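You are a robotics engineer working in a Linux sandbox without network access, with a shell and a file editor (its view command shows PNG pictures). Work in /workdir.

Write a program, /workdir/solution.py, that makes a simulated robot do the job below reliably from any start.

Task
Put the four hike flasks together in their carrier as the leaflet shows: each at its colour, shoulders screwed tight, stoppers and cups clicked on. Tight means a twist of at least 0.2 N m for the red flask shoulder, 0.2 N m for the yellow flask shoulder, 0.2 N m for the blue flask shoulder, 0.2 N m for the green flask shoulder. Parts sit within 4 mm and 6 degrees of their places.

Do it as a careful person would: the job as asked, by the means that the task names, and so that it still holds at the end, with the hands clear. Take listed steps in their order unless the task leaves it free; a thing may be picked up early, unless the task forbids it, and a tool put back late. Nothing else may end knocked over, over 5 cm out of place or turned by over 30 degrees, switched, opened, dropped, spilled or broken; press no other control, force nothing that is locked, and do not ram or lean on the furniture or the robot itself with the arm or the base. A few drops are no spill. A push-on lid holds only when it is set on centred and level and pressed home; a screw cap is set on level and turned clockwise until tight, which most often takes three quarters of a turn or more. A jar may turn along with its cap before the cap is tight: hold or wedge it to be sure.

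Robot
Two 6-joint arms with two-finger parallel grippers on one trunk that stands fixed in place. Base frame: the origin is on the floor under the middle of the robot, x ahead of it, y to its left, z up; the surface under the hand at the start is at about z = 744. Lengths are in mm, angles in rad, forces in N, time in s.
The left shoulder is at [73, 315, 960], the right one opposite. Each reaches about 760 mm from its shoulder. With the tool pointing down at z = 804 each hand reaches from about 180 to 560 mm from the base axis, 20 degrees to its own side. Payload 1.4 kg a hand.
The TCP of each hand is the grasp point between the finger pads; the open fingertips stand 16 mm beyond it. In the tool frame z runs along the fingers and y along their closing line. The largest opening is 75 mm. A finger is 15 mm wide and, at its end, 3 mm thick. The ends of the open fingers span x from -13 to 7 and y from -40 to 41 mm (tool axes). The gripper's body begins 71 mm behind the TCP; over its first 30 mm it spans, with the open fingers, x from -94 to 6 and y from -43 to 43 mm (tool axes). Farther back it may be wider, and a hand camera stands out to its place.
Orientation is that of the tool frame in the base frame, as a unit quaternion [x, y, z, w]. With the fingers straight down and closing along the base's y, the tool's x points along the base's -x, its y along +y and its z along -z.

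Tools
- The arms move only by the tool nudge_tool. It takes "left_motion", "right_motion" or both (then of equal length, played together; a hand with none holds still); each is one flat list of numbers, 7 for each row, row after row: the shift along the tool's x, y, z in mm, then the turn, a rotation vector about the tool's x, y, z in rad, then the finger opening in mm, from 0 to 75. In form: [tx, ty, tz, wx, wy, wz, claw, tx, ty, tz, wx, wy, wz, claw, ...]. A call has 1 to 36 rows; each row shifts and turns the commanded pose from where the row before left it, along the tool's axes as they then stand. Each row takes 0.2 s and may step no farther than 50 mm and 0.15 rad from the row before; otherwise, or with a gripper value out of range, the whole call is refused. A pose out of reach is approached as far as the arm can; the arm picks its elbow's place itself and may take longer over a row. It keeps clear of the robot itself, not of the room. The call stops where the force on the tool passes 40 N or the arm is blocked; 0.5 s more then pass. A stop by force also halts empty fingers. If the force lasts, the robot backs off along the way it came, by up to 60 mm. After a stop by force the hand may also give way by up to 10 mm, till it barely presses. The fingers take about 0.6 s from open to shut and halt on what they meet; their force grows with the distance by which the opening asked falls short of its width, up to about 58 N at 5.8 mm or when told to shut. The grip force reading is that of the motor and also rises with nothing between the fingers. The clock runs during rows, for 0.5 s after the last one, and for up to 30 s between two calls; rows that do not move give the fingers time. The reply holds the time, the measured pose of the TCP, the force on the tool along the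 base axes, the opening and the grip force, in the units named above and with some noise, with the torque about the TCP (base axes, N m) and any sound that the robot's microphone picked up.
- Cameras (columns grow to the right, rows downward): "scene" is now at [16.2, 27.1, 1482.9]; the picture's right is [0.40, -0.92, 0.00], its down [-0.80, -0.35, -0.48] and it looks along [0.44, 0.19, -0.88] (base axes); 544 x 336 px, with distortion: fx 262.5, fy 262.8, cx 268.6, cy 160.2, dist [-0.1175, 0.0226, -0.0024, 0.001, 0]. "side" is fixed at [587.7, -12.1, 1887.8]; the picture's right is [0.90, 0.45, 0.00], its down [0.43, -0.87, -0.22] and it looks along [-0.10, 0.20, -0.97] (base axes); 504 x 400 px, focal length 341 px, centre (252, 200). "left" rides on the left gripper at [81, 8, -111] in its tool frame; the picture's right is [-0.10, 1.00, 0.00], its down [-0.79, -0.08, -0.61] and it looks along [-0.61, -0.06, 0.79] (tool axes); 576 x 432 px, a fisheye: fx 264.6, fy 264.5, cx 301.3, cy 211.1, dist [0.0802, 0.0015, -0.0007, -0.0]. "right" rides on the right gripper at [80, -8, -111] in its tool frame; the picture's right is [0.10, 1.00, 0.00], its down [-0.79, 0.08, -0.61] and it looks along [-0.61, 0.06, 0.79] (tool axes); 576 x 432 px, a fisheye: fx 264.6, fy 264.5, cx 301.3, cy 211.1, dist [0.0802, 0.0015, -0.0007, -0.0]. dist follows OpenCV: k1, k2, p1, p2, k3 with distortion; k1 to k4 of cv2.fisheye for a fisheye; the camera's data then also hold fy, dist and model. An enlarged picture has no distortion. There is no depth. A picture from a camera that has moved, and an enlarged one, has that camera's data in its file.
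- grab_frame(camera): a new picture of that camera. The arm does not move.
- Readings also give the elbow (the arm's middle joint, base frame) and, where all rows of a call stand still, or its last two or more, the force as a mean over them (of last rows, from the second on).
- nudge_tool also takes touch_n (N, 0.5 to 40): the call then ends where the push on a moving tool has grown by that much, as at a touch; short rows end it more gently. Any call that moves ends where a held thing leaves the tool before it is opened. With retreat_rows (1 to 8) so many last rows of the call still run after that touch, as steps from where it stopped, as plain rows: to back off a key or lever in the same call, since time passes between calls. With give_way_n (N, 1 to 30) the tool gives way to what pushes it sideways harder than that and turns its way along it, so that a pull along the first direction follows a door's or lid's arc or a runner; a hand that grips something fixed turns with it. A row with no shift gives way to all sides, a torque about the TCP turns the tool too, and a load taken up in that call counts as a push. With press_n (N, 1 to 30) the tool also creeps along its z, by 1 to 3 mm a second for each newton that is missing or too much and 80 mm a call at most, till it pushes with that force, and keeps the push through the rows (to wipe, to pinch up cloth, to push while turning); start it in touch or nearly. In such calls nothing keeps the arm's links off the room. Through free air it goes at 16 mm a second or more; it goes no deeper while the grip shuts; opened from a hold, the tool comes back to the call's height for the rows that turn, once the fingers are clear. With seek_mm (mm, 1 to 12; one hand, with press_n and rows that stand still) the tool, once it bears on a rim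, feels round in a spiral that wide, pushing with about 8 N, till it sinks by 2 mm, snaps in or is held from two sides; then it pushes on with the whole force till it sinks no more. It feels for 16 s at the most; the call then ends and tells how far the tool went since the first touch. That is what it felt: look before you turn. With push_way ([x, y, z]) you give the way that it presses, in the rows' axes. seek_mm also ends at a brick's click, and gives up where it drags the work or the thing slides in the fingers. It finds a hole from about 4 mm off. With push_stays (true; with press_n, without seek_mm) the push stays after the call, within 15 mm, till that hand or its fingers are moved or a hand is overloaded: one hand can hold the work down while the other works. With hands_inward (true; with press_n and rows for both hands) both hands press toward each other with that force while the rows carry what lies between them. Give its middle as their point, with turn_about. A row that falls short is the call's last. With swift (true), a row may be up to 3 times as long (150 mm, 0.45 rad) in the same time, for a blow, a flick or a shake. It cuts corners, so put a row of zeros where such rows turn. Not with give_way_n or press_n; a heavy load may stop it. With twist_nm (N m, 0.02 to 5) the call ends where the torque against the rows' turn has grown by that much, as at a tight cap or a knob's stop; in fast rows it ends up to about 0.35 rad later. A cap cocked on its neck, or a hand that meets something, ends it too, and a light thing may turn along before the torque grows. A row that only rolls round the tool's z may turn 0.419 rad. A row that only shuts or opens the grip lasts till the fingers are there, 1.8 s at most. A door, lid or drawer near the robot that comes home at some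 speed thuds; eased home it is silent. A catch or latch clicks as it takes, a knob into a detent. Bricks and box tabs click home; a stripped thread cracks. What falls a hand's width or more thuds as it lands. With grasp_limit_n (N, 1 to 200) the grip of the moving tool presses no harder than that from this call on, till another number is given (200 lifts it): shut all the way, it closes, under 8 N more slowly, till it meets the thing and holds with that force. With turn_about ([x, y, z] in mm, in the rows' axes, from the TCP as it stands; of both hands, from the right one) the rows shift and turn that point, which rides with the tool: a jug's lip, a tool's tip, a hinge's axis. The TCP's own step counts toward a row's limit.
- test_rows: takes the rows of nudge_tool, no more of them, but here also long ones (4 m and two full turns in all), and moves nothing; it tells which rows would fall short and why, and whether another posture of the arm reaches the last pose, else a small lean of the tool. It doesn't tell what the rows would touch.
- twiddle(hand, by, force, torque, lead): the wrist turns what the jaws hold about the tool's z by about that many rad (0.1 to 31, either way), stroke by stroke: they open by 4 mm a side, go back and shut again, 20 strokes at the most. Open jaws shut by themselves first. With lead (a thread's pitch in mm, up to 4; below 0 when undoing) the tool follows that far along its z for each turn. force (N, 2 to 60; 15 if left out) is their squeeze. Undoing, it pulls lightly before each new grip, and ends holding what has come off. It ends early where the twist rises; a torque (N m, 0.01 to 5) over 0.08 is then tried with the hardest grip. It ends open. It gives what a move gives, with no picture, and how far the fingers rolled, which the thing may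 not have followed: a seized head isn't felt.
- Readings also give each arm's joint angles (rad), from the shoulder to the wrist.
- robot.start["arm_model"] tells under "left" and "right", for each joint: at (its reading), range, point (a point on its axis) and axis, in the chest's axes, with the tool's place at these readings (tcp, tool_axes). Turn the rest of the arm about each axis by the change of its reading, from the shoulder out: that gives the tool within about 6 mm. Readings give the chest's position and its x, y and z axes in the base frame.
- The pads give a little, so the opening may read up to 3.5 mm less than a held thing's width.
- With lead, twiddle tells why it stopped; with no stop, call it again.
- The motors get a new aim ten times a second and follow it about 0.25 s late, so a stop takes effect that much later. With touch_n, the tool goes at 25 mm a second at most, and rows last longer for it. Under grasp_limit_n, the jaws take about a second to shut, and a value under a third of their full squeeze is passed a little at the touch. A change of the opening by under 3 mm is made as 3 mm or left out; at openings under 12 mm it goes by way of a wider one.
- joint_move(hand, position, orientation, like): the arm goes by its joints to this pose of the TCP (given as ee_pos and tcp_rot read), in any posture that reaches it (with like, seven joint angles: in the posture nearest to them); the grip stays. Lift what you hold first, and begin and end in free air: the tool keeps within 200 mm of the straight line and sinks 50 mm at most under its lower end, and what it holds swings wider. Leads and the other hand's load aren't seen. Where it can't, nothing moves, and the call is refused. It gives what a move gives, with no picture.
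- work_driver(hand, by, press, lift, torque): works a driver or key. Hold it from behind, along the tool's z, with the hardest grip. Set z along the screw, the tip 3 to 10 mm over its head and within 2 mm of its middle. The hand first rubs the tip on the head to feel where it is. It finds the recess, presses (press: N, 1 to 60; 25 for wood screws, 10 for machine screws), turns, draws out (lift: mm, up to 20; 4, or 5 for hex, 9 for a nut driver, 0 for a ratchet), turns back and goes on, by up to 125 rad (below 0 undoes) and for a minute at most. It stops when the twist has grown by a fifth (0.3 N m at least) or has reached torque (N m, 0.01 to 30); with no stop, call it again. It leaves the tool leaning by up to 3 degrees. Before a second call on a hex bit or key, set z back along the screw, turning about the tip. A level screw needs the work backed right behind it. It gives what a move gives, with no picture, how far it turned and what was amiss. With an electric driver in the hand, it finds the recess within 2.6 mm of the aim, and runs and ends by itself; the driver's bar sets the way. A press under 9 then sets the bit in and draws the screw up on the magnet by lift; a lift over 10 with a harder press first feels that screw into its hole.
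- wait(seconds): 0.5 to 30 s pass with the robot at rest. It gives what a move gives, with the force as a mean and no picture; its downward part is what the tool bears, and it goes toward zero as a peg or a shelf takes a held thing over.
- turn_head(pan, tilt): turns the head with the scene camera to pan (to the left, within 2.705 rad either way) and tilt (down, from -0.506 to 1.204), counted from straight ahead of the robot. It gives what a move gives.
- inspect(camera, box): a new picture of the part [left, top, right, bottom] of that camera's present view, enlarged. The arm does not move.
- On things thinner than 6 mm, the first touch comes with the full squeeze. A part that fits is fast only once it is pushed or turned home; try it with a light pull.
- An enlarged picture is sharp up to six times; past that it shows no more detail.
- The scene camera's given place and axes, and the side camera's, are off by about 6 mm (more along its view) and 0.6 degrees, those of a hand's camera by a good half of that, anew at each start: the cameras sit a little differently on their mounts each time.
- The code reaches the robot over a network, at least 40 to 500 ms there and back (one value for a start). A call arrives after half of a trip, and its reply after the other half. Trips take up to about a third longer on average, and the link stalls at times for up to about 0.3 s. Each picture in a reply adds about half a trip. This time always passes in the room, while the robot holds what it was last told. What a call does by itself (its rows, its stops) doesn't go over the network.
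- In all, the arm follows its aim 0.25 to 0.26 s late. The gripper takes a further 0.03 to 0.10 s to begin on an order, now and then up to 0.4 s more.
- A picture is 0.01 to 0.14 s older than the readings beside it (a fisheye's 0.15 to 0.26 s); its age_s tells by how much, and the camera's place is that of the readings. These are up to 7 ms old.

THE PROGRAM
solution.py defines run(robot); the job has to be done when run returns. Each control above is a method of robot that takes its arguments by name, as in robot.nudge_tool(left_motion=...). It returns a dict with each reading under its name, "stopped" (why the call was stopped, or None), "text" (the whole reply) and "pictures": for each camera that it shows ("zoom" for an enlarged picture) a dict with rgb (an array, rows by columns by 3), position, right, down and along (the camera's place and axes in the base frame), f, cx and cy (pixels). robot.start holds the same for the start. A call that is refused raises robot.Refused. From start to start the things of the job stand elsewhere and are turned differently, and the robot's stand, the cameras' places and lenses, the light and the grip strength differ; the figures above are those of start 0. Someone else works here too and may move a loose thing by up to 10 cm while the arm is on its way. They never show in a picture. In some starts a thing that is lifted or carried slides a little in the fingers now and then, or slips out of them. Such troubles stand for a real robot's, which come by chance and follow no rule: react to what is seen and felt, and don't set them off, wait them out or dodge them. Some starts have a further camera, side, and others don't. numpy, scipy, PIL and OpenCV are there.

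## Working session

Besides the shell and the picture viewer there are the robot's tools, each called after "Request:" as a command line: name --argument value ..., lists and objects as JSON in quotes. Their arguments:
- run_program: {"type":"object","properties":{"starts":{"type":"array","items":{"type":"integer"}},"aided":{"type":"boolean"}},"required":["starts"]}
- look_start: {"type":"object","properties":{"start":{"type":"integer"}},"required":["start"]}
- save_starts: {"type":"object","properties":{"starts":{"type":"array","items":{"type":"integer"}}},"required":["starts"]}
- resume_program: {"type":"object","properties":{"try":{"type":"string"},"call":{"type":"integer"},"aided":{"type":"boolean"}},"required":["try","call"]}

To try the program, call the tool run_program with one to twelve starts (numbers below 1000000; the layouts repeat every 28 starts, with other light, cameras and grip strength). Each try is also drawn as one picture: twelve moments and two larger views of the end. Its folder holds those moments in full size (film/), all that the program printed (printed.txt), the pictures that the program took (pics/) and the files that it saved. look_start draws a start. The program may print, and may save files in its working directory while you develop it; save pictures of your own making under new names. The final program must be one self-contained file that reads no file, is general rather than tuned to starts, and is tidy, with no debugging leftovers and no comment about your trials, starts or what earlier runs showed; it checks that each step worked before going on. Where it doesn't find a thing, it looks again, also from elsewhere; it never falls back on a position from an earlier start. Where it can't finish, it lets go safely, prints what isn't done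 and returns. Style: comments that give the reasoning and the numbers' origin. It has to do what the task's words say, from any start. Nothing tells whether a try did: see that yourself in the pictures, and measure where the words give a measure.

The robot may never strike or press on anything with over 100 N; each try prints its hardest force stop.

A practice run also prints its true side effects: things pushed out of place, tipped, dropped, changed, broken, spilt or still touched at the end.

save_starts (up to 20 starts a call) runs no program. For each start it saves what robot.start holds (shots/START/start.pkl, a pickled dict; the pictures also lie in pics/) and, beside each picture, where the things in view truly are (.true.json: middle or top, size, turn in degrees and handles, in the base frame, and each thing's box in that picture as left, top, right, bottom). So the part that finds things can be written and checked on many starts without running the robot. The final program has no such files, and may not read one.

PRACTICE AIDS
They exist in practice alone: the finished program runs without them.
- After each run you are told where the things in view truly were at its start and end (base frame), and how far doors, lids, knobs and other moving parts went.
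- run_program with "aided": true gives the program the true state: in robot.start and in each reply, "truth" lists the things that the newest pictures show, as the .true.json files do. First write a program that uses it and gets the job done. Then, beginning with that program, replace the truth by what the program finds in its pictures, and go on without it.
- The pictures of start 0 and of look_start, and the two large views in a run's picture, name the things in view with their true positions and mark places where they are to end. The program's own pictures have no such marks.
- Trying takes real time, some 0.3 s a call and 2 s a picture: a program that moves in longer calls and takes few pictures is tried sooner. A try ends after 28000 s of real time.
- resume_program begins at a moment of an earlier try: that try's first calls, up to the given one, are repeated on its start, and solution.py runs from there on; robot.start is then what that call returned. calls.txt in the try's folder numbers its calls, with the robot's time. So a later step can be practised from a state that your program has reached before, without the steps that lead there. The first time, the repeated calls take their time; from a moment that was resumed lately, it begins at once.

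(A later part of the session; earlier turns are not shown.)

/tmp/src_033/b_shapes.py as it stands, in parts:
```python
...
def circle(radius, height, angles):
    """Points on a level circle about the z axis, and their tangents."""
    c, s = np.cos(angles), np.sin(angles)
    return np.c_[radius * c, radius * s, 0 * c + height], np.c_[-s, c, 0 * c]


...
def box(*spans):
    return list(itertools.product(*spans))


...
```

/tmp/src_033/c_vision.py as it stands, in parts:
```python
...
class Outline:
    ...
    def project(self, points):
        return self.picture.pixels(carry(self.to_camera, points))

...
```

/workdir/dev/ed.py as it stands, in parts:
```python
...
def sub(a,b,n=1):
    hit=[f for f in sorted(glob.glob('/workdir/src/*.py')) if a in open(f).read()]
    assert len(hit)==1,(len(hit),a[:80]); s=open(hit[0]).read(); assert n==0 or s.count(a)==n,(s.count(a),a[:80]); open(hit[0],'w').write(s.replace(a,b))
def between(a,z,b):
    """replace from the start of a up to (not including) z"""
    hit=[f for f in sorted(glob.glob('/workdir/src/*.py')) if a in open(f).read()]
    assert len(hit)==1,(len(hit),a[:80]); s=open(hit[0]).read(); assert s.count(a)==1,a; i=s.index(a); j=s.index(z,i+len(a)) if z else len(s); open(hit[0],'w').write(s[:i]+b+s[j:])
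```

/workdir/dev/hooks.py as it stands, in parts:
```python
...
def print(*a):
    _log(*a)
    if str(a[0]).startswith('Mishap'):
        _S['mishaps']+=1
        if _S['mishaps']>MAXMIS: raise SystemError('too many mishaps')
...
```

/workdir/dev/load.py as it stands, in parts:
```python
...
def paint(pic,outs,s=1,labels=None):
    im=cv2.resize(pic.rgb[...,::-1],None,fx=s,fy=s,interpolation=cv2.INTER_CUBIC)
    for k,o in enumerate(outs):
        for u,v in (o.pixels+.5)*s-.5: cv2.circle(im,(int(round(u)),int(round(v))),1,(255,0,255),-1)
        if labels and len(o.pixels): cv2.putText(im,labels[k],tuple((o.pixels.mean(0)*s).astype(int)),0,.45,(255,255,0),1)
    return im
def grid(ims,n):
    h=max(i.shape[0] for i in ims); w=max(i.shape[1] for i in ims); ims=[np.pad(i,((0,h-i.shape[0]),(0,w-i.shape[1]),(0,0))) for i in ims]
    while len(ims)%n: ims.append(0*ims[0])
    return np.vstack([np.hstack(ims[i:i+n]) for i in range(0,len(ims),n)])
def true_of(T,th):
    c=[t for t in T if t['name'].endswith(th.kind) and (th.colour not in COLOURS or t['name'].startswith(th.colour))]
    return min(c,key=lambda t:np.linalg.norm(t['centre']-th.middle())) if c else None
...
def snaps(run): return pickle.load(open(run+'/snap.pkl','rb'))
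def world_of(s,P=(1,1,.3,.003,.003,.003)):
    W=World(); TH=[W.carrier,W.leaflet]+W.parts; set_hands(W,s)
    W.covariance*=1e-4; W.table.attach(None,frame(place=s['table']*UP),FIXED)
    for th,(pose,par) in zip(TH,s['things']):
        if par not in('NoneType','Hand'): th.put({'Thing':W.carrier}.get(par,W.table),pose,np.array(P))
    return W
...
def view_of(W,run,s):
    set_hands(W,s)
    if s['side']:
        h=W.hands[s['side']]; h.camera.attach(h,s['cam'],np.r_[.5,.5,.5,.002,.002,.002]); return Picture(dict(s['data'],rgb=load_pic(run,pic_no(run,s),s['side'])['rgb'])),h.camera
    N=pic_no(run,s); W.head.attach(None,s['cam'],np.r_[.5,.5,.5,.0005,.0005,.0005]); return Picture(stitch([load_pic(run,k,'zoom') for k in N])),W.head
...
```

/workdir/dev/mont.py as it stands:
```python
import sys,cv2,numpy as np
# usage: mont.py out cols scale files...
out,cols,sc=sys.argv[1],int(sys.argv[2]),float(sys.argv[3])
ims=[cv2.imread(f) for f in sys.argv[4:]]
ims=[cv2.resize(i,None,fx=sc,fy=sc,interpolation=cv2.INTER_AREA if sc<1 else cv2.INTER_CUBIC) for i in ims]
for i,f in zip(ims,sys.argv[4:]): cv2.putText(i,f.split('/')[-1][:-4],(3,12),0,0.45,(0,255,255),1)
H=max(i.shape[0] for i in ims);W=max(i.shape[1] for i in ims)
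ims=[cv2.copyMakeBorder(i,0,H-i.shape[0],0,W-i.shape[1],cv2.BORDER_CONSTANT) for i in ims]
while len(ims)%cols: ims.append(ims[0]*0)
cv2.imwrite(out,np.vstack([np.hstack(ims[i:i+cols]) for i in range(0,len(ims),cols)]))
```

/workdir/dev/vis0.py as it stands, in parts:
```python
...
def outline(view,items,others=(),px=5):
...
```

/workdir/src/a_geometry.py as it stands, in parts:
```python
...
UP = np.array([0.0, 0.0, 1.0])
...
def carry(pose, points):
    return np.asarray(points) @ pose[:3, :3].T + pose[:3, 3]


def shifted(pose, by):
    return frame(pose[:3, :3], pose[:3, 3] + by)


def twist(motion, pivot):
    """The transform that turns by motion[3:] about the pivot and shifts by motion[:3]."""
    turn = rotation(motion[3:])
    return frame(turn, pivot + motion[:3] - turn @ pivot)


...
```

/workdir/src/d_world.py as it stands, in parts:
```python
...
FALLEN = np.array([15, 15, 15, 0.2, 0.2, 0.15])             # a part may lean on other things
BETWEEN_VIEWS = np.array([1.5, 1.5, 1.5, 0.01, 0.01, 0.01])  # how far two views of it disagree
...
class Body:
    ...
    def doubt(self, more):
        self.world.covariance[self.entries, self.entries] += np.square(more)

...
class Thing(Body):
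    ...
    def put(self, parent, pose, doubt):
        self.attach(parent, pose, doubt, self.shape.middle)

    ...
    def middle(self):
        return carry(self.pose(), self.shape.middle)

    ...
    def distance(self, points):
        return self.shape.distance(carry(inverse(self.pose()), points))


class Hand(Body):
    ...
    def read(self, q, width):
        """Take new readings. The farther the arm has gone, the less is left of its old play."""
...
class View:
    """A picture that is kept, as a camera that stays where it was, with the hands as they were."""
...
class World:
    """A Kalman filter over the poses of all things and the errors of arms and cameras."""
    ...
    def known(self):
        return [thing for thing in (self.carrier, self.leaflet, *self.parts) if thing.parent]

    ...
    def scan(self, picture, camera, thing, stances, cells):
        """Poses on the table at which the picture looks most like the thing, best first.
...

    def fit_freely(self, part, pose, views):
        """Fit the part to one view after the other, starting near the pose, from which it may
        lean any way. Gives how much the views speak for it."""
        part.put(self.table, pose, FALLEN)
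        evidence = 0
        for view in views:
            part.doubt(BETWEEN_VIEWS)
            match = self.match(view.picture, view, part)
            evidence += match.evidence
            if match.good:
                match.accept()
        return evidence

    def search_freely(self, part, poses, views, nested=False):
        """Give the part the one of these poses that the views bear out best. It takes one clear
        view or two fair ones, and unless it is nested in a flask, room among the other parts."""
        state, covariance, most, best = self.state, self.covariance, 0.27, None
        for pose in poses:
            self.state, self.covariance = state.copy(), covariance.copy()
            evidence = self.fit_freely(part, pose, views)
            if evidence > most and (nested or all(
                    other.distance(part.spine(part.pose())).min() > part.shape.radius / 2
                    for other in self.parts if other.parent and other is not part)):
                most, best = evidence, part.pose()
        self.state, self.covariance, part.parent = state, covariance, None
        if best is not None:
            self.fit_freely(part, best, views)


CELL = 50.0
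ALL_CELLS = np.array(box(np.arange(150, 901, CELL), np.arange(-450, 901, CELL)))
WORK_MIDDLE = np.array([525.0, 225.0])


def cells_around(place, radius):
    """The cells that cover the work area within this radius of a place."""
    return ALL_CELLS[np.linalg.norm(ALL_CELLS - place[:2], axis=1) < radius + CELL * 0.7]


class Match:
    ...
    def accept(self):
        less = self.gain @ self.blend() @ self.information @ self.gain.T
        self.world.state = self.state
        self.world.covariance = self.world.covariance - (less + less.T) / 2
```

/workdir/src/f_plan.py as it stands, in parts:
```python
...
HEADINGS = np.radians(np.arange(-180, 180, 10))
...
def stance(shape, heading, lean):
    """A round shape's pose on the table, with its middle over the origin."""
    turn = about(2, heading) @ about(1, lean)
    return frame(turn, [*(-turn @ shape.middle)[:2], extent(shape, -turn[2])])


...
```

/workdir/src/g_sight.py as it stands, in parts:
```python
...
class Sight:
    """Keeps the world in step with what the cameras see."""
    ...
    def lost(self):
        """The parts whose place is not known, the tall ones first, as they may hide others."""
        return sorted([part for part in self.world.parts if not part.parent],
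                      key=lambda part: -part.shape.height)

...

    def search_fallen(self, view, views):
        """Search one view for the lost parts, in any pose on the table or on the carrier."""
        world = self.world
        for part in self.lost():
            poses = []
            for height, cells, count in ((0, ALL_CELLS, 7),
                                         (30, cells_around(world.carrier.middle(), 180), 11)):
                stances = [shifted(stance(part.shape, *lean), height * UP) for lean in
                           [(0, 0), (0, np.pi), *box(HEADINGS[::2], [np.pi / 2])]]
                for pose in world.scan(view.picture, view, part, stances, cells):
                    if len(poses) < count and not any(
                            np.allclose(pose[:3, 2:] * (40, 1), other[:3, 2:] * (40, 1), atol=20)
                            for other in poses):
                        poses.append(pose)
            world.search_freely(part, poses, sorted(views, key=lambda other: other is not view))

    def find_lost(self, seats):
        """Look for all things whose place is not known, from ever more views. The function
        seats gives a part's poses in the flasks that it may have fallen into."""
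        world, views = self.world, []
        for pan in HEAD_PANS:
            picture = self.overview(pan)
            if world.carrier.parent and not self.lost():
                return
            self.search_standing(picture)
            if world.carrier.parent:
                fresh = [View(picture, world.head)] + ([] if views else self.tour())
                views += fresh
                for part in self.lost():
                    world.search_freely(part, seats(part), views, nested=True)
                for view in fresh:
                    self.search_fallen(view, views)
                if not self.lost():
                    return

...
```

```bash
cd /workdir && cat dev/load.py dev/s2.py dev/collect.py dev/drp.sh dev/mis.sh dev/ed.py; ls runs/037_start28 | head -80
```

```text
import glob,pickle,time,sys,os
os.environ.setdefault('OMP_NUM_THREADS','1'); os.environ.setdefault('OPENBLAS_NUM_THREADS','1')
for _f in sorted(glob.glob('/workdir/src/*.py')): exec(compile(open(_f).read(),_f,'exec'))
np.set_printoptions(precision=2,suppress=True,linewidth=170); cv2.setNumThreads(1)
def paint(pic,outs,s=1,labels=None):
    im=cv2.resize(pic.rgb[...,::-1],None,fx=s,fy=s,interpolation=cv2.INTER_CUBIC)
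    for k,o in enumerate(outs):
        for u,v in (o.pixels+.5)*s-.5: cv2.circle(im,(int(round(u)),int(round(v))),1,(255,0,255),-1)
        if labels and len(o.pixels): cv2.putText(im,labels[k],tuple((o.pixels.mean(0)*s).astype(int)),0,.45,(255,255,0),1)
    return im
def grid(ims,n):
    h=max(i.shape[0] for i in ims); w=max(i.shape[1] for i in ims); ims=[np.pad(i,((0,h-i.shape[0]),(0,w-i.shape[1]),(0,0))) for i in ims]
    while len(ims)%n: ims.append(0*ims[0])
    return np.vstack([np.hstack(ims[i:i+n]) for i in range(0,len(ims),n)])
def true_of(T,th):
    c=[t for t in T if t['name'].endswith(th.kind) and (th.colour not in COLOURS or t['name'].startswith(th.colour))]
    return min(c,key=lambda t:np.linalg.norm(t['centre']-th.middle())) if c else None
def replay(run,n):
    """world, picture and camera of the look at call n"""
    from PIL import Image
    W=World(); TH=[W.carrier,W.leaflet]+W.parts
    S=[s for s in pickle.load(open(run+'/snap.pkl','rb')) if s['side']]
    P=sorted([p for p in glob.glob(run+'/pics/*.png') if ('left' in p or 'right' in p) and not os.path.basename(p).startswith('000')],key=lambda p:(int(os.path.basename(p).split('_')[0]),p))
    s,p=next((s,p) for s,p in zip(S,P[-len(S):]) if s['n']==n)
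    for side,(q,e,sh,w) in s['hands'].items():
        h=W.hands[side]; h.q=q; h.width=w; W.state[h.entries]=np.r_[e,np.zeros(6),sh]
    W.covariance*=1e-4; W.table.attach(None,frame(place=s['table']*UP),FIXED); h=W.hands[s['side']]
    for th,(pose,par) in zip(TH,s['things']):
        if par!='NoneType': th.put({'Hand':h,'Thing':W.carrier}.get(par,W.table),pose,np.r_[1,1,.3,.003,.003,.003])
    h.camera.attach(h,s['cam'],FIXED)
    return W,Picture(dict(s['data'],rgb=np.array(Image.open(p).convert('RGB')))),h.camera,s
def load_pic(run,n,name):
    import json
    from PIL import Image
    d=json.load(open('%s/pics/%03d_%s.json'%(run,n,name))); d['rgb']=np.array(Image.open('%s/pics/%03d_%s.png'%(run,n,name)).convert('RGB')); return d
def snaps(run): return pickle.load(open(run+'/snap.pkl','rb'))
def world_of(s,P=(1,1,.3,.003,.003,.003)):
    W=World(); TH=[W.carrier,W.leaflet]+W.parts; set_hands(W,s)
    W.covariance*=1e-4; W.table.attach(None,frame(place=s['table']*UP),FIXED)
    for th,(pose,par) in zip(TH,s['things']):
        if par not in('NoneType','Hand'): th.put({'Thing':W.carrier}.get(par,W.table),pose,np.array(P))
    return W
def set_hands(W,s):
    for side,(q,e,sh,w) in s['hands'].items():
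        h=W.hands[side]; h.q=q; h.width=w; W.state[h.entries]=np.r_[e,np.zeros(6),sh]
def view_of(W,run,s):
    set_hands(W,s)
    if s['side']:
        h=W.hands[s['side']]; h.camera.attach(h,s['cam'],np.r_[.5,.5,.5,.002,.002,.002]); return Picture(dict(s['data'],rgb=load_pic(run,pic_no(run,s),s['side'])['rgb'])),h.camera
    N=pic_no(run,s); W.head.attach(None,s['cam'],np.r_[.5,.5,.5,.0005,.0005,.0005]); return Picture(stitch([load_pic(run,k,'zoom') for k in N])),W.head
def pic_no(run,s):
    S=[x['n'] for x in snaps(run) if x['side']==s['side']]; i=S.index(s['n'])
    P=sorted(int(os.path.basename(p).split('_')[0]) for p in glob.glob(run+'/pics/*_%s.png'%(s['side'] or 'zoom'))); P=[p for p in P if p]
    return P[i] if s['side'] else P[9*i:9*i+9]
exec(open('dev/load.py').read())
# multi-view search on recorded views: the overview + the hand views taken while the part lay still
CASES={1:[(0,73,'blue case'),(0,127,'red case')],2:[(2,102,'green case'),(3,100,'green case')],4:[(3,382,'green case'),(3,428,'green case')],5:[(4,151,'blue case'),(5,98,'yellow case')],
8:[(8,149,'blue case'),(9,285,'liner'),(9,318,'liner')],9:[(10,181,'green case'),(10,181,'stopper'),(10,238,'blue case')],10:[(12,218,'liner'),(12,246,'liner')]}
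_ff=World.fit_freely
def ff(W,p,pose,views):
    e=_ff(W,p,pose,views); t=true_of(T,p); OUT.append('%.2f:%.0f/%.0f'%(e,np.linalg.norm(t['centre']-p.middle()),np.degrees(np.arccos(np.clip(p.pose()[2,2],-1,1)))-t['tilt'])); return e
World.fit_freely=ff
for k in map(int,sys.argv[1:]):
  for st,n,name in CASES.get(k,[]):
    run='runs/035_start%d'%st; S=snaps(run); s=next(s for s in S if s['n']==n); W=world_of(s); T=s['truth']
    later=[x for x in S if x['n']>n and x['side'] and not any(p=='Hand' for _,p in x['things'])]; ch=[]
    for x in later:
        if len(ch)<6 and x['n']<n+90 and all(np.linalg.norm(x['cam'][:3,3]-y['cam'][:3,3])>50 for y in ch): ch.append(x)
    views=[View(*view_of(W,run,x)) for x in [s]+ch]; v=views[0]
    like=[p for p in W.parts if str(p)==name]; lost=[p for p in like if not p.parent or not stands(p.pose()) or not W.match(v.picture,v,p).good] or like[:1]
    for p in lost: p.parent=None
    sight=Sight.__new__(Sight); sight.world=W; sight.lost=lambda:lost; OUT=[]; t0=time.time()
    sight.search_fallen(v,views)
    print(st,n,name,len(views),'views %.0fs'%(time.time()-t0),[np.linalg.norm(true_of(T,p)['centre']-p.middle()).round() if p.parent else None for p in lost],'\n    ',*OUT,flush=True)
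def _collect(j):
    j.attempt(j.survey,3); w=j.world; gone=set()
    def listed(p):
        t=_true(p); return t and np.linalg.norm(t['centre']-p.middle())<25
    for rnd in range(2):
        for kind in ('cup','stopper','shoulder','liner','case'):
            try:
                pairs=[(p,f) for p in w.parts for f in j.flasks if p.kind==kind and p.parent and p not in gone and listed(p) and (p.colour==f.colour or p.colour=='grey' and f is j.flasks[rnd+1])]
                ms=[(Planner(j.rig.arms,p,f).next_move(),f) for p,f in pairs]
                if not ms: continue
                m,f=min(ms,key=lambda x:x[0].cost)
                if m.cost==np.inf: continue
                _move(j,m,f); gone.add(m.part); a,p=m.arm,m.part; j.take(m); a.line(shifted(a.hand.pose(),ARRIVE*UP)); j.carry_to(a,p,f,f.place(STEPS[kind].seat),True)
            except Mishap as e:
                _log('x',e); _S['drop']=None; j.attempt(lambda _:j.recover(),2)
        j.attempt(lambda _:(j.sight.overview(HEAD_PANS[0]),j.sight.tour()),2)
Job.do=_collect
drops(case=1,liner=1,shoulder=1,stopper=1,cup=1)
#!/bin/bash
for d in /workdir/runs/$1_start${2:-*}; do echo "== ${d##*start} $(tail -n1 $d/printed.txt)"; grep -E "Mishap|FORCED| MOVE [a-z]|FREE|SLID" $d/log.txt | grep -v "dropped it" | sed 's/Mishap: //; s/; the commanded.*//; s/TRUE rel well//; s/ real [0-9]*//; s/none of the parts.*/NONE/; s/\/[0-9]* / /; s/FORCED //; s/\.[0-9]\([] ]\)/\1/g; s/  */ /g; s/tilt [0-9]* cost/c/' | cut -c1-100 | awk '{k=$0; sub(/^[^ ]* /,"",k); if(k==p){c++}else{if(c)print "   x" c; c=0; print}; p=k} END{if(c)print "   x" c}'; done
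#!/bin/bash
for d in /workdir/runs/$1_start*; do echo "== ${d##*start} $(tail -n1 $d/printed.txt)"; grep -E "Mishap|SLID${2}" $d/log.txt | sed 's/Mishap: //; s/; the commanded.*//' | cut -c1-150 | awk '{k=$0; sub(/^[^ ]* /,"",k); if(k==p){c++}else{if(c)print "   x" c; c=0; print}; p=k} END{if(c)print "   x" c}'; done
import glob
def sub(a,b,n=1):
    hit=[f for f in sorted(glob.glob('/workdir/src/*.py')) if a in open(f).read()]
    assert len(hit)==1,(len(hit),a[:80]); s=open(hit[0]).read(); assert n==0 or s.count(a)==n,(s.count(a),a[:80]); open(hit[0],'w').write(s.replace(a,b))
def between(a,z,b):
    """replace from the start of a up to (not including) z"""
    hit=[f for f in sorted(glob.glob('/workdir/src/*.py')) if a in open(f).read()]
    assert len(hit)==1,(len(hit),a[:80]); s=open(hit[0]).read(); assert s.count(a)==1,a; i=s.index(a); j=s.index(z,i+len(a)) if z else len(s); open(hit[0],'w').write(s[:i]+b+s[j:])
calls.txt
film
film.png
log.txt
pics
printed.txt
snap.pkl
solution.py
v0014.jpg
v0017.jpg
v0020.jpg
v0023.jpg
v0026.jpg
v0029.jpg
v0034.jpg
v0037.jpg
v0040.jpg
v0043.jpg
v0046.jpg
v0049.jpg
v0052.jpg
v0056.jpg
v0070.jpg
v0074.jpg
v0085.jpg
v0089.jpg
v0100.jpg
v0104.jpg
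v0115.jpg
v0119.jpg
v0139.jpg
v0142.jpg
v0145.jpg
v0148.jpg
v0151.jpg
v0154.jpg
v0159.jpg
v0162.jpg
v0165.jpg
v0168.jpg
v0171.jpg
v0174.jpg
v0178.jpg
v0185.jpg
v0197.jpg
v0202.jpg
v0213.jpg
v0218.jpg
v0229.jpg
v0233.jpg
v0244.jpg
v0248.jpg
v0268.jpg
v0271.jpg
v0274.jpg
v0277.jpg
v0280.jpg
v0283.jpg
v0288.jpg
v0291.jpg
v0294.jpg
v0297.jpg
v0300.jpg
v0303.jpg
```

```bash
cd /workdir && cat > dev/s3.py <<'E'
exec(open('dev/load.py').read())
def tours(run):
    S=snaps(run); out=[]
    for i,s in enumerate(S):
        if not s['side'] and i+11<len(S) and [x['side'] for x in S[i+1:i+12]]==['right']*5+['left']*6 and S[i+11]['n']-s['n']<50: out.append(S[i:i+12])
    return out
if __name__=='__main__':
  for run in sorted(glob.glob('runs/037_start*')):
    for T in tours(run)[1:]:
        s=T[-1]; W=world_of(s); T0=snaps(run)[0]['truth']
        print(run,s['n'],'table %.0f'%s['table'],'lost:',[str(p) for p in W.parts if not p.parent])
        for t in s['truth']:
            c=[p for p in W.known() if t['name'].endswith(p.kind) and np.linalg.norm(p.middle()-t['centre'])<8]
            if not c or t['tilt']>8: print('     ',t['name'],np.round(t['centre']),t['tilt'],'KNOWN' if c else '')
E
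python dev/s3.py
```

```text
runs/037_start28 174 table 746 lost: ['blue case', 'liner', 'red shoulder', 'stopper', 'yellow cup']
      flask liner [635. 189. 798.] 61 
      blue flask case [293. 448. 775.] 90 
      red flask shoulder [488. 381. 773.] 144 
      flask stopper [502. 234. 767.] 180 
      yellow flask cup [ 358. -162.  768.] 180 
runs/037_start28 303 table 745 lost: ['yellow case', 'blue case', 'liner', 'liner', 'red shoulder', 'blue shoulder', 'stopper', 'stopper', 'red cup', 'yellow cup']
      yellow flask case [475. 255. 814.] 89 
      flask liner [635. 189. 798.] 61 
      blue flask case [293. 448. 775.] 90 
      flask liner [492. -71. 768.] 90 
      red flask shoulder [476. 384. 772.] 115 
      flask stopper [405. 475. 761.] 90 
      red flask cup [292.  24. 768.] 180 
      flask stopper [502. 234. 767.] 180 
      yellow flask cup [ 354. -151.  768.] 180 
      blue flask shoulder [324. 707. 765.] 180 
runs/037_start30 176 table 737 lost: ['red case', 'liner', 'yellow shoulder', 'green shoulder', 'stopper', 'stopper', 'yellow cup']
      red flask case [453. 386. 764.] 90 
      flask liner [662. 147. 775.] 74 
      flask stopper [468. 339. 749.] 0 
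      yellow flask shoulder [412. 299. 756.] 4 
      flask stopper [416. 299. 749.] 72 
      yellow flask cup [355.  16. 758.] 180 
runs/037_start30 287 table 736 lost: ['red case', 'green case', 'liner', 'liner', 'red shoulder', 'yellow shoulder', 'green shoulder', 'stopper', 'stopper', 'red cup', 'yellow cup']
      red flask case [438. 405. 764.] 90 
      flask liner [487.  -4. 757.] 90 
      green flask case [591. 531. 764.] 90 
      flask liner [662. 147. 775.] 74 
      red flask shoulder [579. 335. 761.] 180 
      flask stopper [468. 339. 749.] 0 
      red flask cup [335. -70. 758.] 0 
      yellow flask shoulder [412. 299. 756.] 4 
      flask stopper [416. 299. 749.] 72 
      yellow flask cup [355.  16. 758.] 180 
runs/037_start33 174 table 738 lost: ['red case', 'liner', 'red shoulder', 'green shoulder', 'stopper', 'stopper', 'yellow cup']
      red flask case [358. 581. 766.] 90 
      yellow flask case [614. 540. 798.] 0 
      flask liner [595. -45. 759.] 90 
      blue flask case [568. 652. 798.] 0 
      green flask case [527. 790. 798.] 0 
      red flask shoulder [506. 349. 756.] 180 
      flask stopper [455. 292. 752.] 90 
      flask stopper [416. 311. 751.] 0 
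      yellow flask cup [387. -79. 771.] 129 
      blue flask shoulder [373. 679. 756.] 0 
runs/037_start33 282 table 738 lost: ['red case', 'yellow case', 'liner', 'liner', 'red shoulder', 'yellow shoulder', 'blue shoulder', 'green shoulder', 'stopper', 'stopper', 'stopper', 'red cup', 'yellow cup']
      red flask case [358. 581. 766.] 90 
      yellow flask case [529. 506. 766.] 90 
      flask liner [595. -45. 759.] 90 
      blue flask case [568. 652. 798.] 0 
      flask liner [474. 141. 759.] 90 
      green flask case [527. 790. 798.] 0 
      red flask shoulder [506. 350. 756.] 180 
      flask stopper [496. 282. 752.] 90 
      red flask cup [332. -50. 759.] 0 
      yellow flask shoulder [432. 307. 756.] 0 
      flask stopper [431. 308. 751.] 0 
      yellow flask cup [409.  13. 765.] 93 
      blue flask shoulder [373. 679. 756.] 0 
runs/037_start34 174 table 742 lost: ['red case', 'liner', 'blue shoulder', 'green shoulder', 'stopper', 'yellow cup']
      red flask case [367. 395. 773.] 90 
      flask liner [460.  68. 766.] 90 
      flask stopper [429. 352. 758.] 70 
      yellow flask cup [572. -52. 766.] 180 
      blue flask shoulder [-474.  618.   23.] 0 
runs/037_start34 297 table 742 lost: ['red case', 'yellow case', 'liner', 'liner', 'yellow shoulder', 'blue shoulder', 'green shoulder', 'stopper', 'stopper', 'stopper', 'red cup', 'yellow cup']
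      red flask case [362. 426. 773.] 90 
      yellow flask case [529. 529. 805.] 0 
      flask liner [460.  68. 766.] 90 
      flask liner [ 432. -164.  816.] 0 
      flask stopper [363. 358. 759.] 90 
      red flask cup [715.   6. 772.] 93 
      yellow flask shoulder [469. 326. 767.] 168 
      flask stopper [453. 285. 758.] 1 
      yellow flask cup [569. -64. 766.] 180 
      blue flask shoulder [-474.  618.   23.] 0 
runs/037_start36 176 table 743 lost: ['red case', 'liner', 'blue shoulder', 'stopper', 'yellow cup']
      red flask case [462. 380. 774.] 90 
      flask liner [645. 186. 767.] 90 
      flask stopper [372. 260. 759.] 70 
      yellow flask cup [ 421. -108.  767.] 0 
      blue flask shoulder [448. 459. 764.] 0 
runs/037_start36 312 table 743 lost: ['red case', 'yellow case', 'liner', 'liner', 'yellow shoulder', 'blue shoulder', 'stopper', 'stopper', 'red cup', 'yellow cup']
      red flask case [462. 380. 774.] 90 
      flask liner [ 625. -232.  817.] 0 
      yellow flask case [460. 619. 774.] 90 
      flask liner [380.  90. 767.] 90 
      flask liner [645. 186. 767.] 90 
      flask stopper [372. 260. 759.] 70 
      red flask cup [ 265. -378.   27.] 180 
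      yellow flask shoulder [305. 196. 764.] 0 
      flask stopper [358. 223. 759.] 72 
      yellow flask cup [448. -94. 767.] 0 
      blue flask shoulder [448. 459. 764.] 0 
runs/037_start37 172 table 735 lost: ['red case', 'liner', 'yellow shoulder', 'green shoulder', 'stopper', 'stopper', 'stopper', 'yellow cup', 'blue cup']
      red flask case [386. 493. 765.] 90 
      flask liner [406.  52. 758.] 90 
      yellow flask shoulder [400. 330. 757.] 4 
      flask stopper [403. 331. 750.] 70 
      yellow flask cup [577. 158. 790.] 59 
runs/037_start37 297 table 735 lost: ['red case', 'yellow case', 'liner', 'liner', 'yellow shoulder', 'blue shoulder', 'green shoulder', 'stopper', 'stopper', 'stopper', 'stopper', 'red cup', 'yellow cup', 'blue cup']
      red flask case [384. 496. 765.] 90 
      flask liner [406.  52. 758.] 90 
      yellow flask case [687. 215. 765.] 90 
      flask liner [419. -59. 758.] 90 
      flask stopper [388. 418. 751.] 90 
      red flask cup [494.  -6. 758.] 0 
      yellow flask shoulder [400. 330. 757.] 4 
      flask stopper [403. 331. 750.] 70 
      yellow flask cup [577. 158. 790.] 59 
      blue flask shoulder [384. 779. 755.] 180 
runs/037_start38 175 table 743 lost: ['red case', 'liner', 'red shoulder', 'green shoulder', 'stopper', 'stopper', 'yellow cup']
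      red flask case [508. 479. 775.] 90 
      flask liner [ 490. -108.  768.] 90 
      red flask shoulder [381. 485. 764.] 0 
      flask stopper [479. 141. 761.] 90 
      yellow flask cup [ 384. -174.  774.] 93 
      blue flask shoulder [482. 533. 764.] 0 
runs/037_start38 303 table 743 lost: ['red case', 'green case', 'liner', 'liner', 'red shoulder', 'yellow shoulder', 'blue shoulder', 'green shoulder', 'stopper', 'stopper', 'stopper', 'red cup', 'yellow cup']
      red flask case [523. 430. 774.] 90 
      flask liner [714. 190. 784.] 76 
      green flask case [561. 261. 847.] 0 
      flask liner [424. -91. 768.] 90 
      red flask shoulder [381. 485. 764.] 0 
      flask stopper [772. 237. 760.] 90 
      red flask cup [ 607. -157.  768.] 180 
      yellow flask shoulder [468. 250. 764.] 0 
      flask stopper [479. 141. 761.] 90 
      yellow flask cup [ 322. -184.  774.] 93 
      blue flask shoulder [484. 527. 764.] 0 
runs/037_start39 171 table 747 lost: ['red case', 'liner', 'red shoulder', 'green shoulder', 'stopper', 'yellow cup', 'blue cup']
      red flask case [435. 383. 779.] 90 
      flask liner [413.  67. 772.] 90 
      red flask shoulder [491. 340. 769.] 0 
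      flask stopper [440. 278. 764.] 0 
      yellow flask cup [401. -74. 773.] 0 
runs/037_start39 301 table 747 lost: ['red case', 'blue case', 'liner', 'liner', 'red shoulder', 'yellow shoulder', 'green shoulder', 'stopper', 'stopper', 'red cup', 'yellow cup', 'blue cup']
      red flask case [435. 383. 779.] 90 
      flask liner [657. 129. 772.] 90 
      flask liner [413.  67. 772.] 90 
      blue flask case [571. 484. 779.] 90 
      red flask shoulder [491. 340. 769.] 0 
      flask stopper [401. 310. 765.] 90 
      red flask cup [449. -56. 773.] 180 
      yellow flask shoulder [359. 329. 776.] 115 
      flask stopper [494. 196. 765.] 90 
      yellow flask cup [392. -79. 773.] 0 
```

```bash
cd /workdir && python - <<'E'
exec(open('dev/load.py').read())
s=snaps('runs/037_start28')[-1]
for t in s['truth']:
    if t['tilt']>8: print(t)
E
python dev/mont.py /tmp/m.png 3 1 runs/037_start28/v0{139,142,145,159,162,165}.jpg
```

```text
{'name': 'yellow flask case', 'centre': [475.0, 255.0, 814.0], 'size': [60.0, 60.0, 125.0], 'yaw': 138.0, 'tilt': 89, 'foot_top_z': [778.0, 851.0]}
{'name': 'flask liner', 'centre': [635.0, 189.0, 798.0], 'size': [46.0, 46.0, 146.0], 'yaw': 87.0, 'tilt': 61, 'foot_top_z': [738.0, 859.0]}
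{'name': 'blue flask case', 'centre': [293.0, 448.0, 775.0], 'size': [60.0, 60.0, 125.0], 'yaw': -72.0, 'tilt': 90, 'foot_top_z': [733.0, 817.0]}
{'name': 'flask liner', 'centre': [492.0, -71.0, 768.0], 'size': [46.0, 46.0, 146.0], 'yaw': 3.0, 'tilt': 90, 'foot_top_z': [736.0, 800.0]}
{'name': 'red flask shoulder', 'centre': [476.0, 384.0, 772.0], 'size': [60.0, 60.0, 40.0], 'yaw': -85.0, 'tilt': 115, 'foot_top_z': [726.0, 818.0]}
{'name': 'flask stopper', 'centre': [405.0, 475.0, 761.0], 'size': [32.0, 31.0, 30.0], 'yaw': -152.0, 'tilt': 90, 'foot_top_z': [743.0, 779.0]}
{'name': 'red flask cup', 'centre': [292.0, 24.0, 768.0], 'size': [60.0, 60.0, 47.0], 'yaw': -177.0, 'tilt': 180, 'foot_top_z': [745.0, 792.0]}
{'name': 'flask stopper', 'centre': [502.0, 234.0, 767.0], 'size': [32.0, 31.0, 30.0], 'yaw': -179.0, 'tilt': 180, 'foot_top_z': [752.0, 782.0]}
{'name': 'yellow flask cup', 'centre': [354.0, -151.0, 768.0], 'size': [60.0, 60.0, 47.0], 'yaw': -82.0, 'tilt': 180, 'foot_top_z': [745.0, 792.0]}
{'name': 'blue flask shoulder', 'centre': [324.0, 707.0, 765.0], 'size': [60.0, 60.0, 40.0], 'yaw': -59.0, 'tilt': 180, 'foot_top_z': [745.0, 785.0]}
```

View /tmp/m.png

```text
read_image /tmp/m.png failed: ret.returncode=1, ret.stderr=b'convert: the picture is 4806x1946 pixels; each side may be at most 4096\n'
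```

```bash
cd /workdir && python dev/mont.py /tmp/m.png 3 1 runs/037_start28/v0{142,145,159,162,165,168}.jpg
```

```text
(no output)
```

View /tmp/m.png

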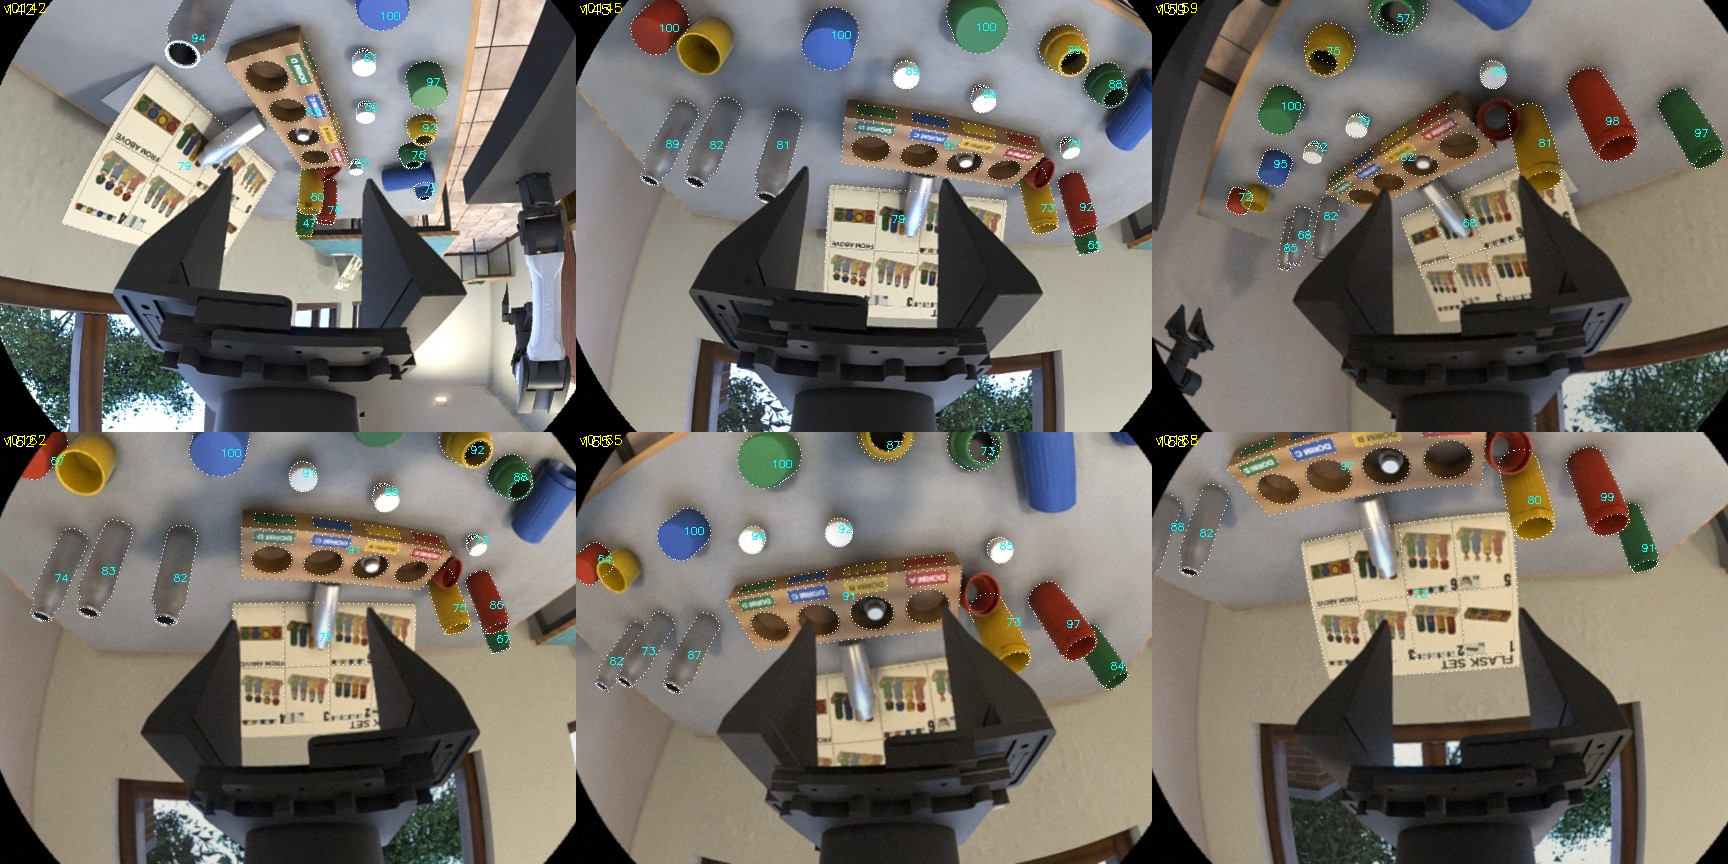

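```bash
cd /workdir && cp -r src /tmp/src_037 && python - <<'E'
exec(open('dev/ed.py').read())
between("    def fit_freely(self, part, pose, views):","\n\nCELL = 50.0",'''    def fit_freely(self, part, pose, views):
        """Fit the part to one view after the other, starting near the pose, from which it may
        lean any way. Gives how much the views speak for it."""
        part.put(self.table, pose, FALLEN)
        evidence = 0
        for view in views:
            part.doubt(BETWEEN_VIEWS)
            match = self.match(view.picture, view, part)
            evidence += match.evidence
            if match.good:
                match.accept()
            elif evidence < -0.1:
                break
        return evidence

    def has_room(self, part):
        """Whether the part stays out of the table, the leaflet and the other parts."""
        spine = part.spine(part.pose())
        gaps = [other.distance(spine) for other in self.known()[1:] if other is not part]
        return np.min([*gaps, spine[:, 2] - self.table.pose()[2, 3] + 8]) > part.shape.radius / 2

    def search_freely(self, part, poses, views, nested=False):
        """Give the part the one of these poses that the views bear out best. It takes one clear
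        view or two fair ones, and unless it is nested in a flask, room among the other things."""
        state, covariance, most, best = self.state, self.covariance, 0.27, None
        for pose in poses:
            self.state, self.covariance = state.copy(), covariance.copy()
            evidence = self.fit_freely(part, pose, views)
            if evidence > most and (nested or self.has_room(part)):
                most, best = evidence, part.pose()
        self.state, self.covariance, part.parent = state, covariance, None
        if best is not None:
            self.fit_freely(part, best, views)
''')
between("    def search_fallen(self, view, views):","    def find_lost(self, seats):",'''    def search_fallen(self, part, view, views):
        """Search one view for a lost part, in any pose on the table or on the carrier, and let
        all views judge. Once it is found, they judge again which of its ends is where."""
        world, poses = self.world, []
        stances = [stance(part.shape, *lean)
                   for lean in [(0, 0), (0, np.pi), *box(HEADINGS[::2], [np.pi / 2])]]
        for height, cells, count in ((0, ALL_CELLS, 16),
                                     (30, cells_around(world.carrier.middle(), 180), 24)):
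            for pose in world.scan(view.picture, view, part,
                                   [shifted(pose, height * UP) for pose in stances], cells):
                if len(poses) < count and not any(
                        np.allclose(carry(pose - other, part.shape.middle), 0, atol=15)
                        and abs(pose[:3, 2] @ other[:3, 2]) > 0.85 for other in poses):
                    poses.append(pose)
        world.search_freely(part, poses, sorted(views, key=lambda other: other is not view))
        if part.parent:
            pose, middle = part.pose(), part.middle()
            poses = [pose, twist(np.r_[0, 0, 0, np.pi * pose[:3, 0]], middle) @ pose]
            if part.shape.height < 2 * part.shape.radius:
                poses += [shifted(pose, middle - carry(pose, part.shape.middle))
                          for pose in stances[:2] + stances[2::2]]
            world.search_freely(part, poses, sorted(
                views, key=lambda other: np.linalg.norm(other.eye[:3, 3] - middle)))

''')
sub('''                for view in fresh:
                    self.search_fallen(view, views)
''','''                for view in fresh:
                    for part in self.lost():
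                        self.search_fallen(part, view, views)
''')
E
cat > dev/s4.py <<'E'
exec(open('dev/s3.py').read().split("if __name__")[0])
_ff=World.fit_freely; EV=[]
def ff(W,p,pose,views):
    e=_ff(W,p,pose,views); EV.append((e,p.middle(),np.degrees(np.arccos(np.clip(p.pose()[2,2],-1,1))))); return e
World.fit_freely=ff
KINDS=os.environ.get('KINDS','case liner shoulder stopper cup').split()
for st in sys.argv[1:]:
    run='runs/037_start'+st; T=tours(run)[-1]; s=T[-1]; W=world_of(s); truth=s['truth']
    views=[View(*view_of(W,run,x)) for x in T]
    open_=[t for t in truth if not any(t['name'].endswith(p.kind) and np.linalg.norm(p.middle()-t['centre'])<12 for p in W.known())]
    sight=Sight.__new__(Sight); sight.world=W; crops=[]
    for i,v in enumerate(views[:int(os.environ.get('NV',12))]):
        for p in sight.lost():
            if p.kind not in KINDS: continue
            EV.clear(); t0=time.time(); sight.search_fallen(p,v,views)
            if p.parent:
                t=true_of(truth,p); d=np.linalg.norm(t['centre']-p.middle()) if t else 999
                if d<15 and t in open_: open_.remove(t)
                alt=sorted([(round(e,2),round(a)) for e,m,a in EV[-(14 if p.shape.height<60 else 3):-1]],reverse=True)[:5]
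                print(st,'view',i,p,p.middle().round(),'ev %.2f'%EV[-1][0],'tilt %.0f'%EV[-1][2],('true %s d %.1f'%(t['tilt'],d)) if d<40 else 'UNLISTED','%.0fs'%(time.time()-t0),' '.join('%s/%s'%a for a in alt),flush=True)
                ms=[(W.match(x.picture,x,p),x) for x in views]; m,x=max(ms,key=lambda a:a[0].outline.share**2*a[0].outline.scale*(a[1] is not views[0]))
                o=m.outline; im=paint(x.picture,[o],3); top=o.project(carry(p.pose(),UP*p.shape.height))*3; cv2.circle(im,tuple(top.astype(int)),4,(0,255,0),-1)
                c=(o.project(p.middle())*3).astype(int); im=np.pad(im,((200,200),(200,200),(0,0)))[c[1]+50:c[1]+350,c[0]+50:c[0]+350].copy(); cv2.putText(im,st+' '+str(p),(3,14),0,.5,(255,255,255),1); crops.append(im)
    print(st,'MISSED',[(t['name'],np.round(t['centre']).tolist(),t['tilt']) for t in open_ if t['name'].split()[-1] in KINDS],'still lost',[str(p) for p in sight.lost()],flush=True)
    if crops: cv2.imwrite('/tmp/f%s.png'%st,grid(crops,6))
E
(NV=3 python dev/s4.py 28 > /tmp/a.txt 2>&1 & NV=3 python dev/s4.py 36 > /tmp/b.txt 2>&1; wait; cat /tmp/a.txt /tmp/b.txt)
```

```text
28 view 0 liner [487. -46. 772.] ev 1.09 tilt 89 true 90 d 26.0 29s 1.25/89 -0.22/87
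28 view 0 yellow case [473. 257. 815.] ev 3.56 tilt 89 true 89 d 2.5 30s 3.59/89 2.82/92
28 view 0 blue case [289. 447. 776.] ev 1.90 tilt 89 true 90 d 4.1 26s 1.9/89 -0.33/139
28 view 0 red cup [295.  23. 774.] ev 2.35 tilt 9 true 180 d 7.1 24s 2.43/9 2.34/12 2.12/176 2.04/176 0.84/78
28 view 0 yellow cup [ 356. -151.  767.] ev 2.47 tilt 180 true 180 d 2.5 23s 2.31/179 2.19/177 2.0/11 0.86/61 0.86/40
28 view 0 red shoulder [475. 386. 771.] ev 1.86 tilt 116 true 115 d 2.4 27s 1.95/117 1.45/116 1.17/30 0.7/75 0.55/169
28 view 0 blue shoulder [319. 706. 765.] ev 0.87 tilt 179 true 180 d 4.8 23s 0.83/179 0.81/179 0.68/84 0.64/52 0.63/83
28 view 0 stopper [408. 474. 756.] ev 0.96 tilt 42 true 90 d 6.2 28s 1.05/41 1.02/31 0.78/157 0.76/150 0.32/83
28 view 1 liner [635. 192. 797.] ev 1.62 tilt 59 true 61 d 3.2 27s 1.79/52 0.68/126
28 MISSED [('flask liner', [492.0, -71.0, 768.0], 90), ('flask stopper', [502.0, 234.0, 767.0], 180)] still lost ['stopper']
36 view 0 red case [456. 381. 773.] ev 3.92 tilt 89 true 90 d 6.6 27s 3.9/89 2.29/92
36 view 0 yellow case [456. 623. 772.] ev 2.93 tilt 88 true 90 d 6.4 26s 2.92/88 2.68/87
36 view 0 yellow cup [441. -92. 766.] ev 3.93 tilt 1 true 0 d 6.9 24s 3.93/1 3.9/1 2.44/155 1.95/60 1.88/62
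36 view 0 yellow shoulder [300. 198. 763.] ev 2.24 tilt 1 true 0 d 5.2 26s 2.27/1 2.22/1 0.6/158 0.47/159 0.4/70
36 view 0 blue shoulder [444. 462. 761.] ev 1.62 tilt 3 true 0 d 6.1 25s 1.6/3 1.58/3 0.51/139 0.38/122 0.26/46
36 view 0 stopper [350. 223. 747.] ev 1.56 tilt 17 true 72 d 13.9 30s 1.68/17 1.67/36 1.43/25 1.33/33 0.92/74
36 view 0 stopper [368. 262. 757.] ev 0.70 tilt 65 true 70 d 5.3 31s 1.59/45 1.45/25 0.86/70 0.78/64 0.66/169
36 MISSED [('flask liner', [380.0, 90.0, 767.0], 90), ('flask liner', [645.0, 186.0, 767.0], 90), ('red flask cup', [265.0, -378.0, 27.0], 180)] still lost ['liner', 'liner', 'red cup']
```

```bash
cd /workdir && python - <<'E'
exec(open('dev/load.py').read())
cv2.imwrite('/tmp/m.png',grid([cv2.imread('/tmp/f28.png'),cv2.imread('/tmp/f36.png')],1))
E
python dev/mont.py /tmp/m2.png 3 1 runs/037_start36/v0{280,283,286,289,300,303}.jpg; ls runs/037_start36/v*
```

```text
runs/037_start36/v0014.jpg
runs/037_start36/v0017.jpg
runs/037_start36/v0020.jpg
runs/037_start36/v0023.jpg
runs/037_start36/v0026.jpg
runs/037_start36/v0029.jpg
runs/037_start36/v0034.jpg
runs/037_start36/v0037.jpg
runs/037_start36/v0040.jpg
runs/037_start36/v0043.jpg
runs/037_start36/v0046.jpg
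runs/037_start36/v0049.jpg
runs/037_start36/v0052.jpg
runs/037_start36/v0057.jpg
runs/037_start36/v0069.jpg
runs/037_start36/v0073.jpg
runs/037_start36/v0084.jpg
runs/037_start36/v0089.jpg
runs/037_start36/v0100.jpg
runs/037_start36/v0105.jpg
runs/037_start36/v0116.jpg
runs/037_start36/v0121.jpg
runs/037_start36/v0141.jpg
runs/037_start36/v0144.jpg
runs/037_start36/v0147.jpg
runs/037_start36/v0150.jpg
runs/037_start36/v0153.jpg
runs/037_start36/v0156.jpg
runs/037_start36/v0161.jpg
runs/037_start36/v0164.jpg
runs/037_start36/v0167.jpg
runs/037_start36/v0170.jpg
runs/037_start36/v0173.jpg
runs/037_start36/v0176.jpg
runs/037_start36/v0180.jpg
runs/037_start36/v0185.jpg
runs/037_start36/v0198.jpg
runs/037_start36/v0203.jpg
runs/037_start36/v0215.jpg
runs/037_start36/v0219.jpg
runs/037_start36/v0230.jpg
runs/037_start36/v0238.jpg
runs/037_start36/v0253.jpg
runs/037_start36/v0257.jpg
runs/037_start36/v0277.jpg
runs/037_start36/v0280.jpg
runs/037_start36/v0283.jpg
runs/037_start36/v0286.jpg
runs/037_start36/v0289.jpg
runs/037_start36/v0292.jpg
runs/037_start36/v0297.jpg
runs/037_start36/v0300.jpg
runs/037_start36/v0303.jpg
runs/037_start36/v0306.jpg
runs/037_start36/v0309.jpg
runs/037_start36/v0312.jpg
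```

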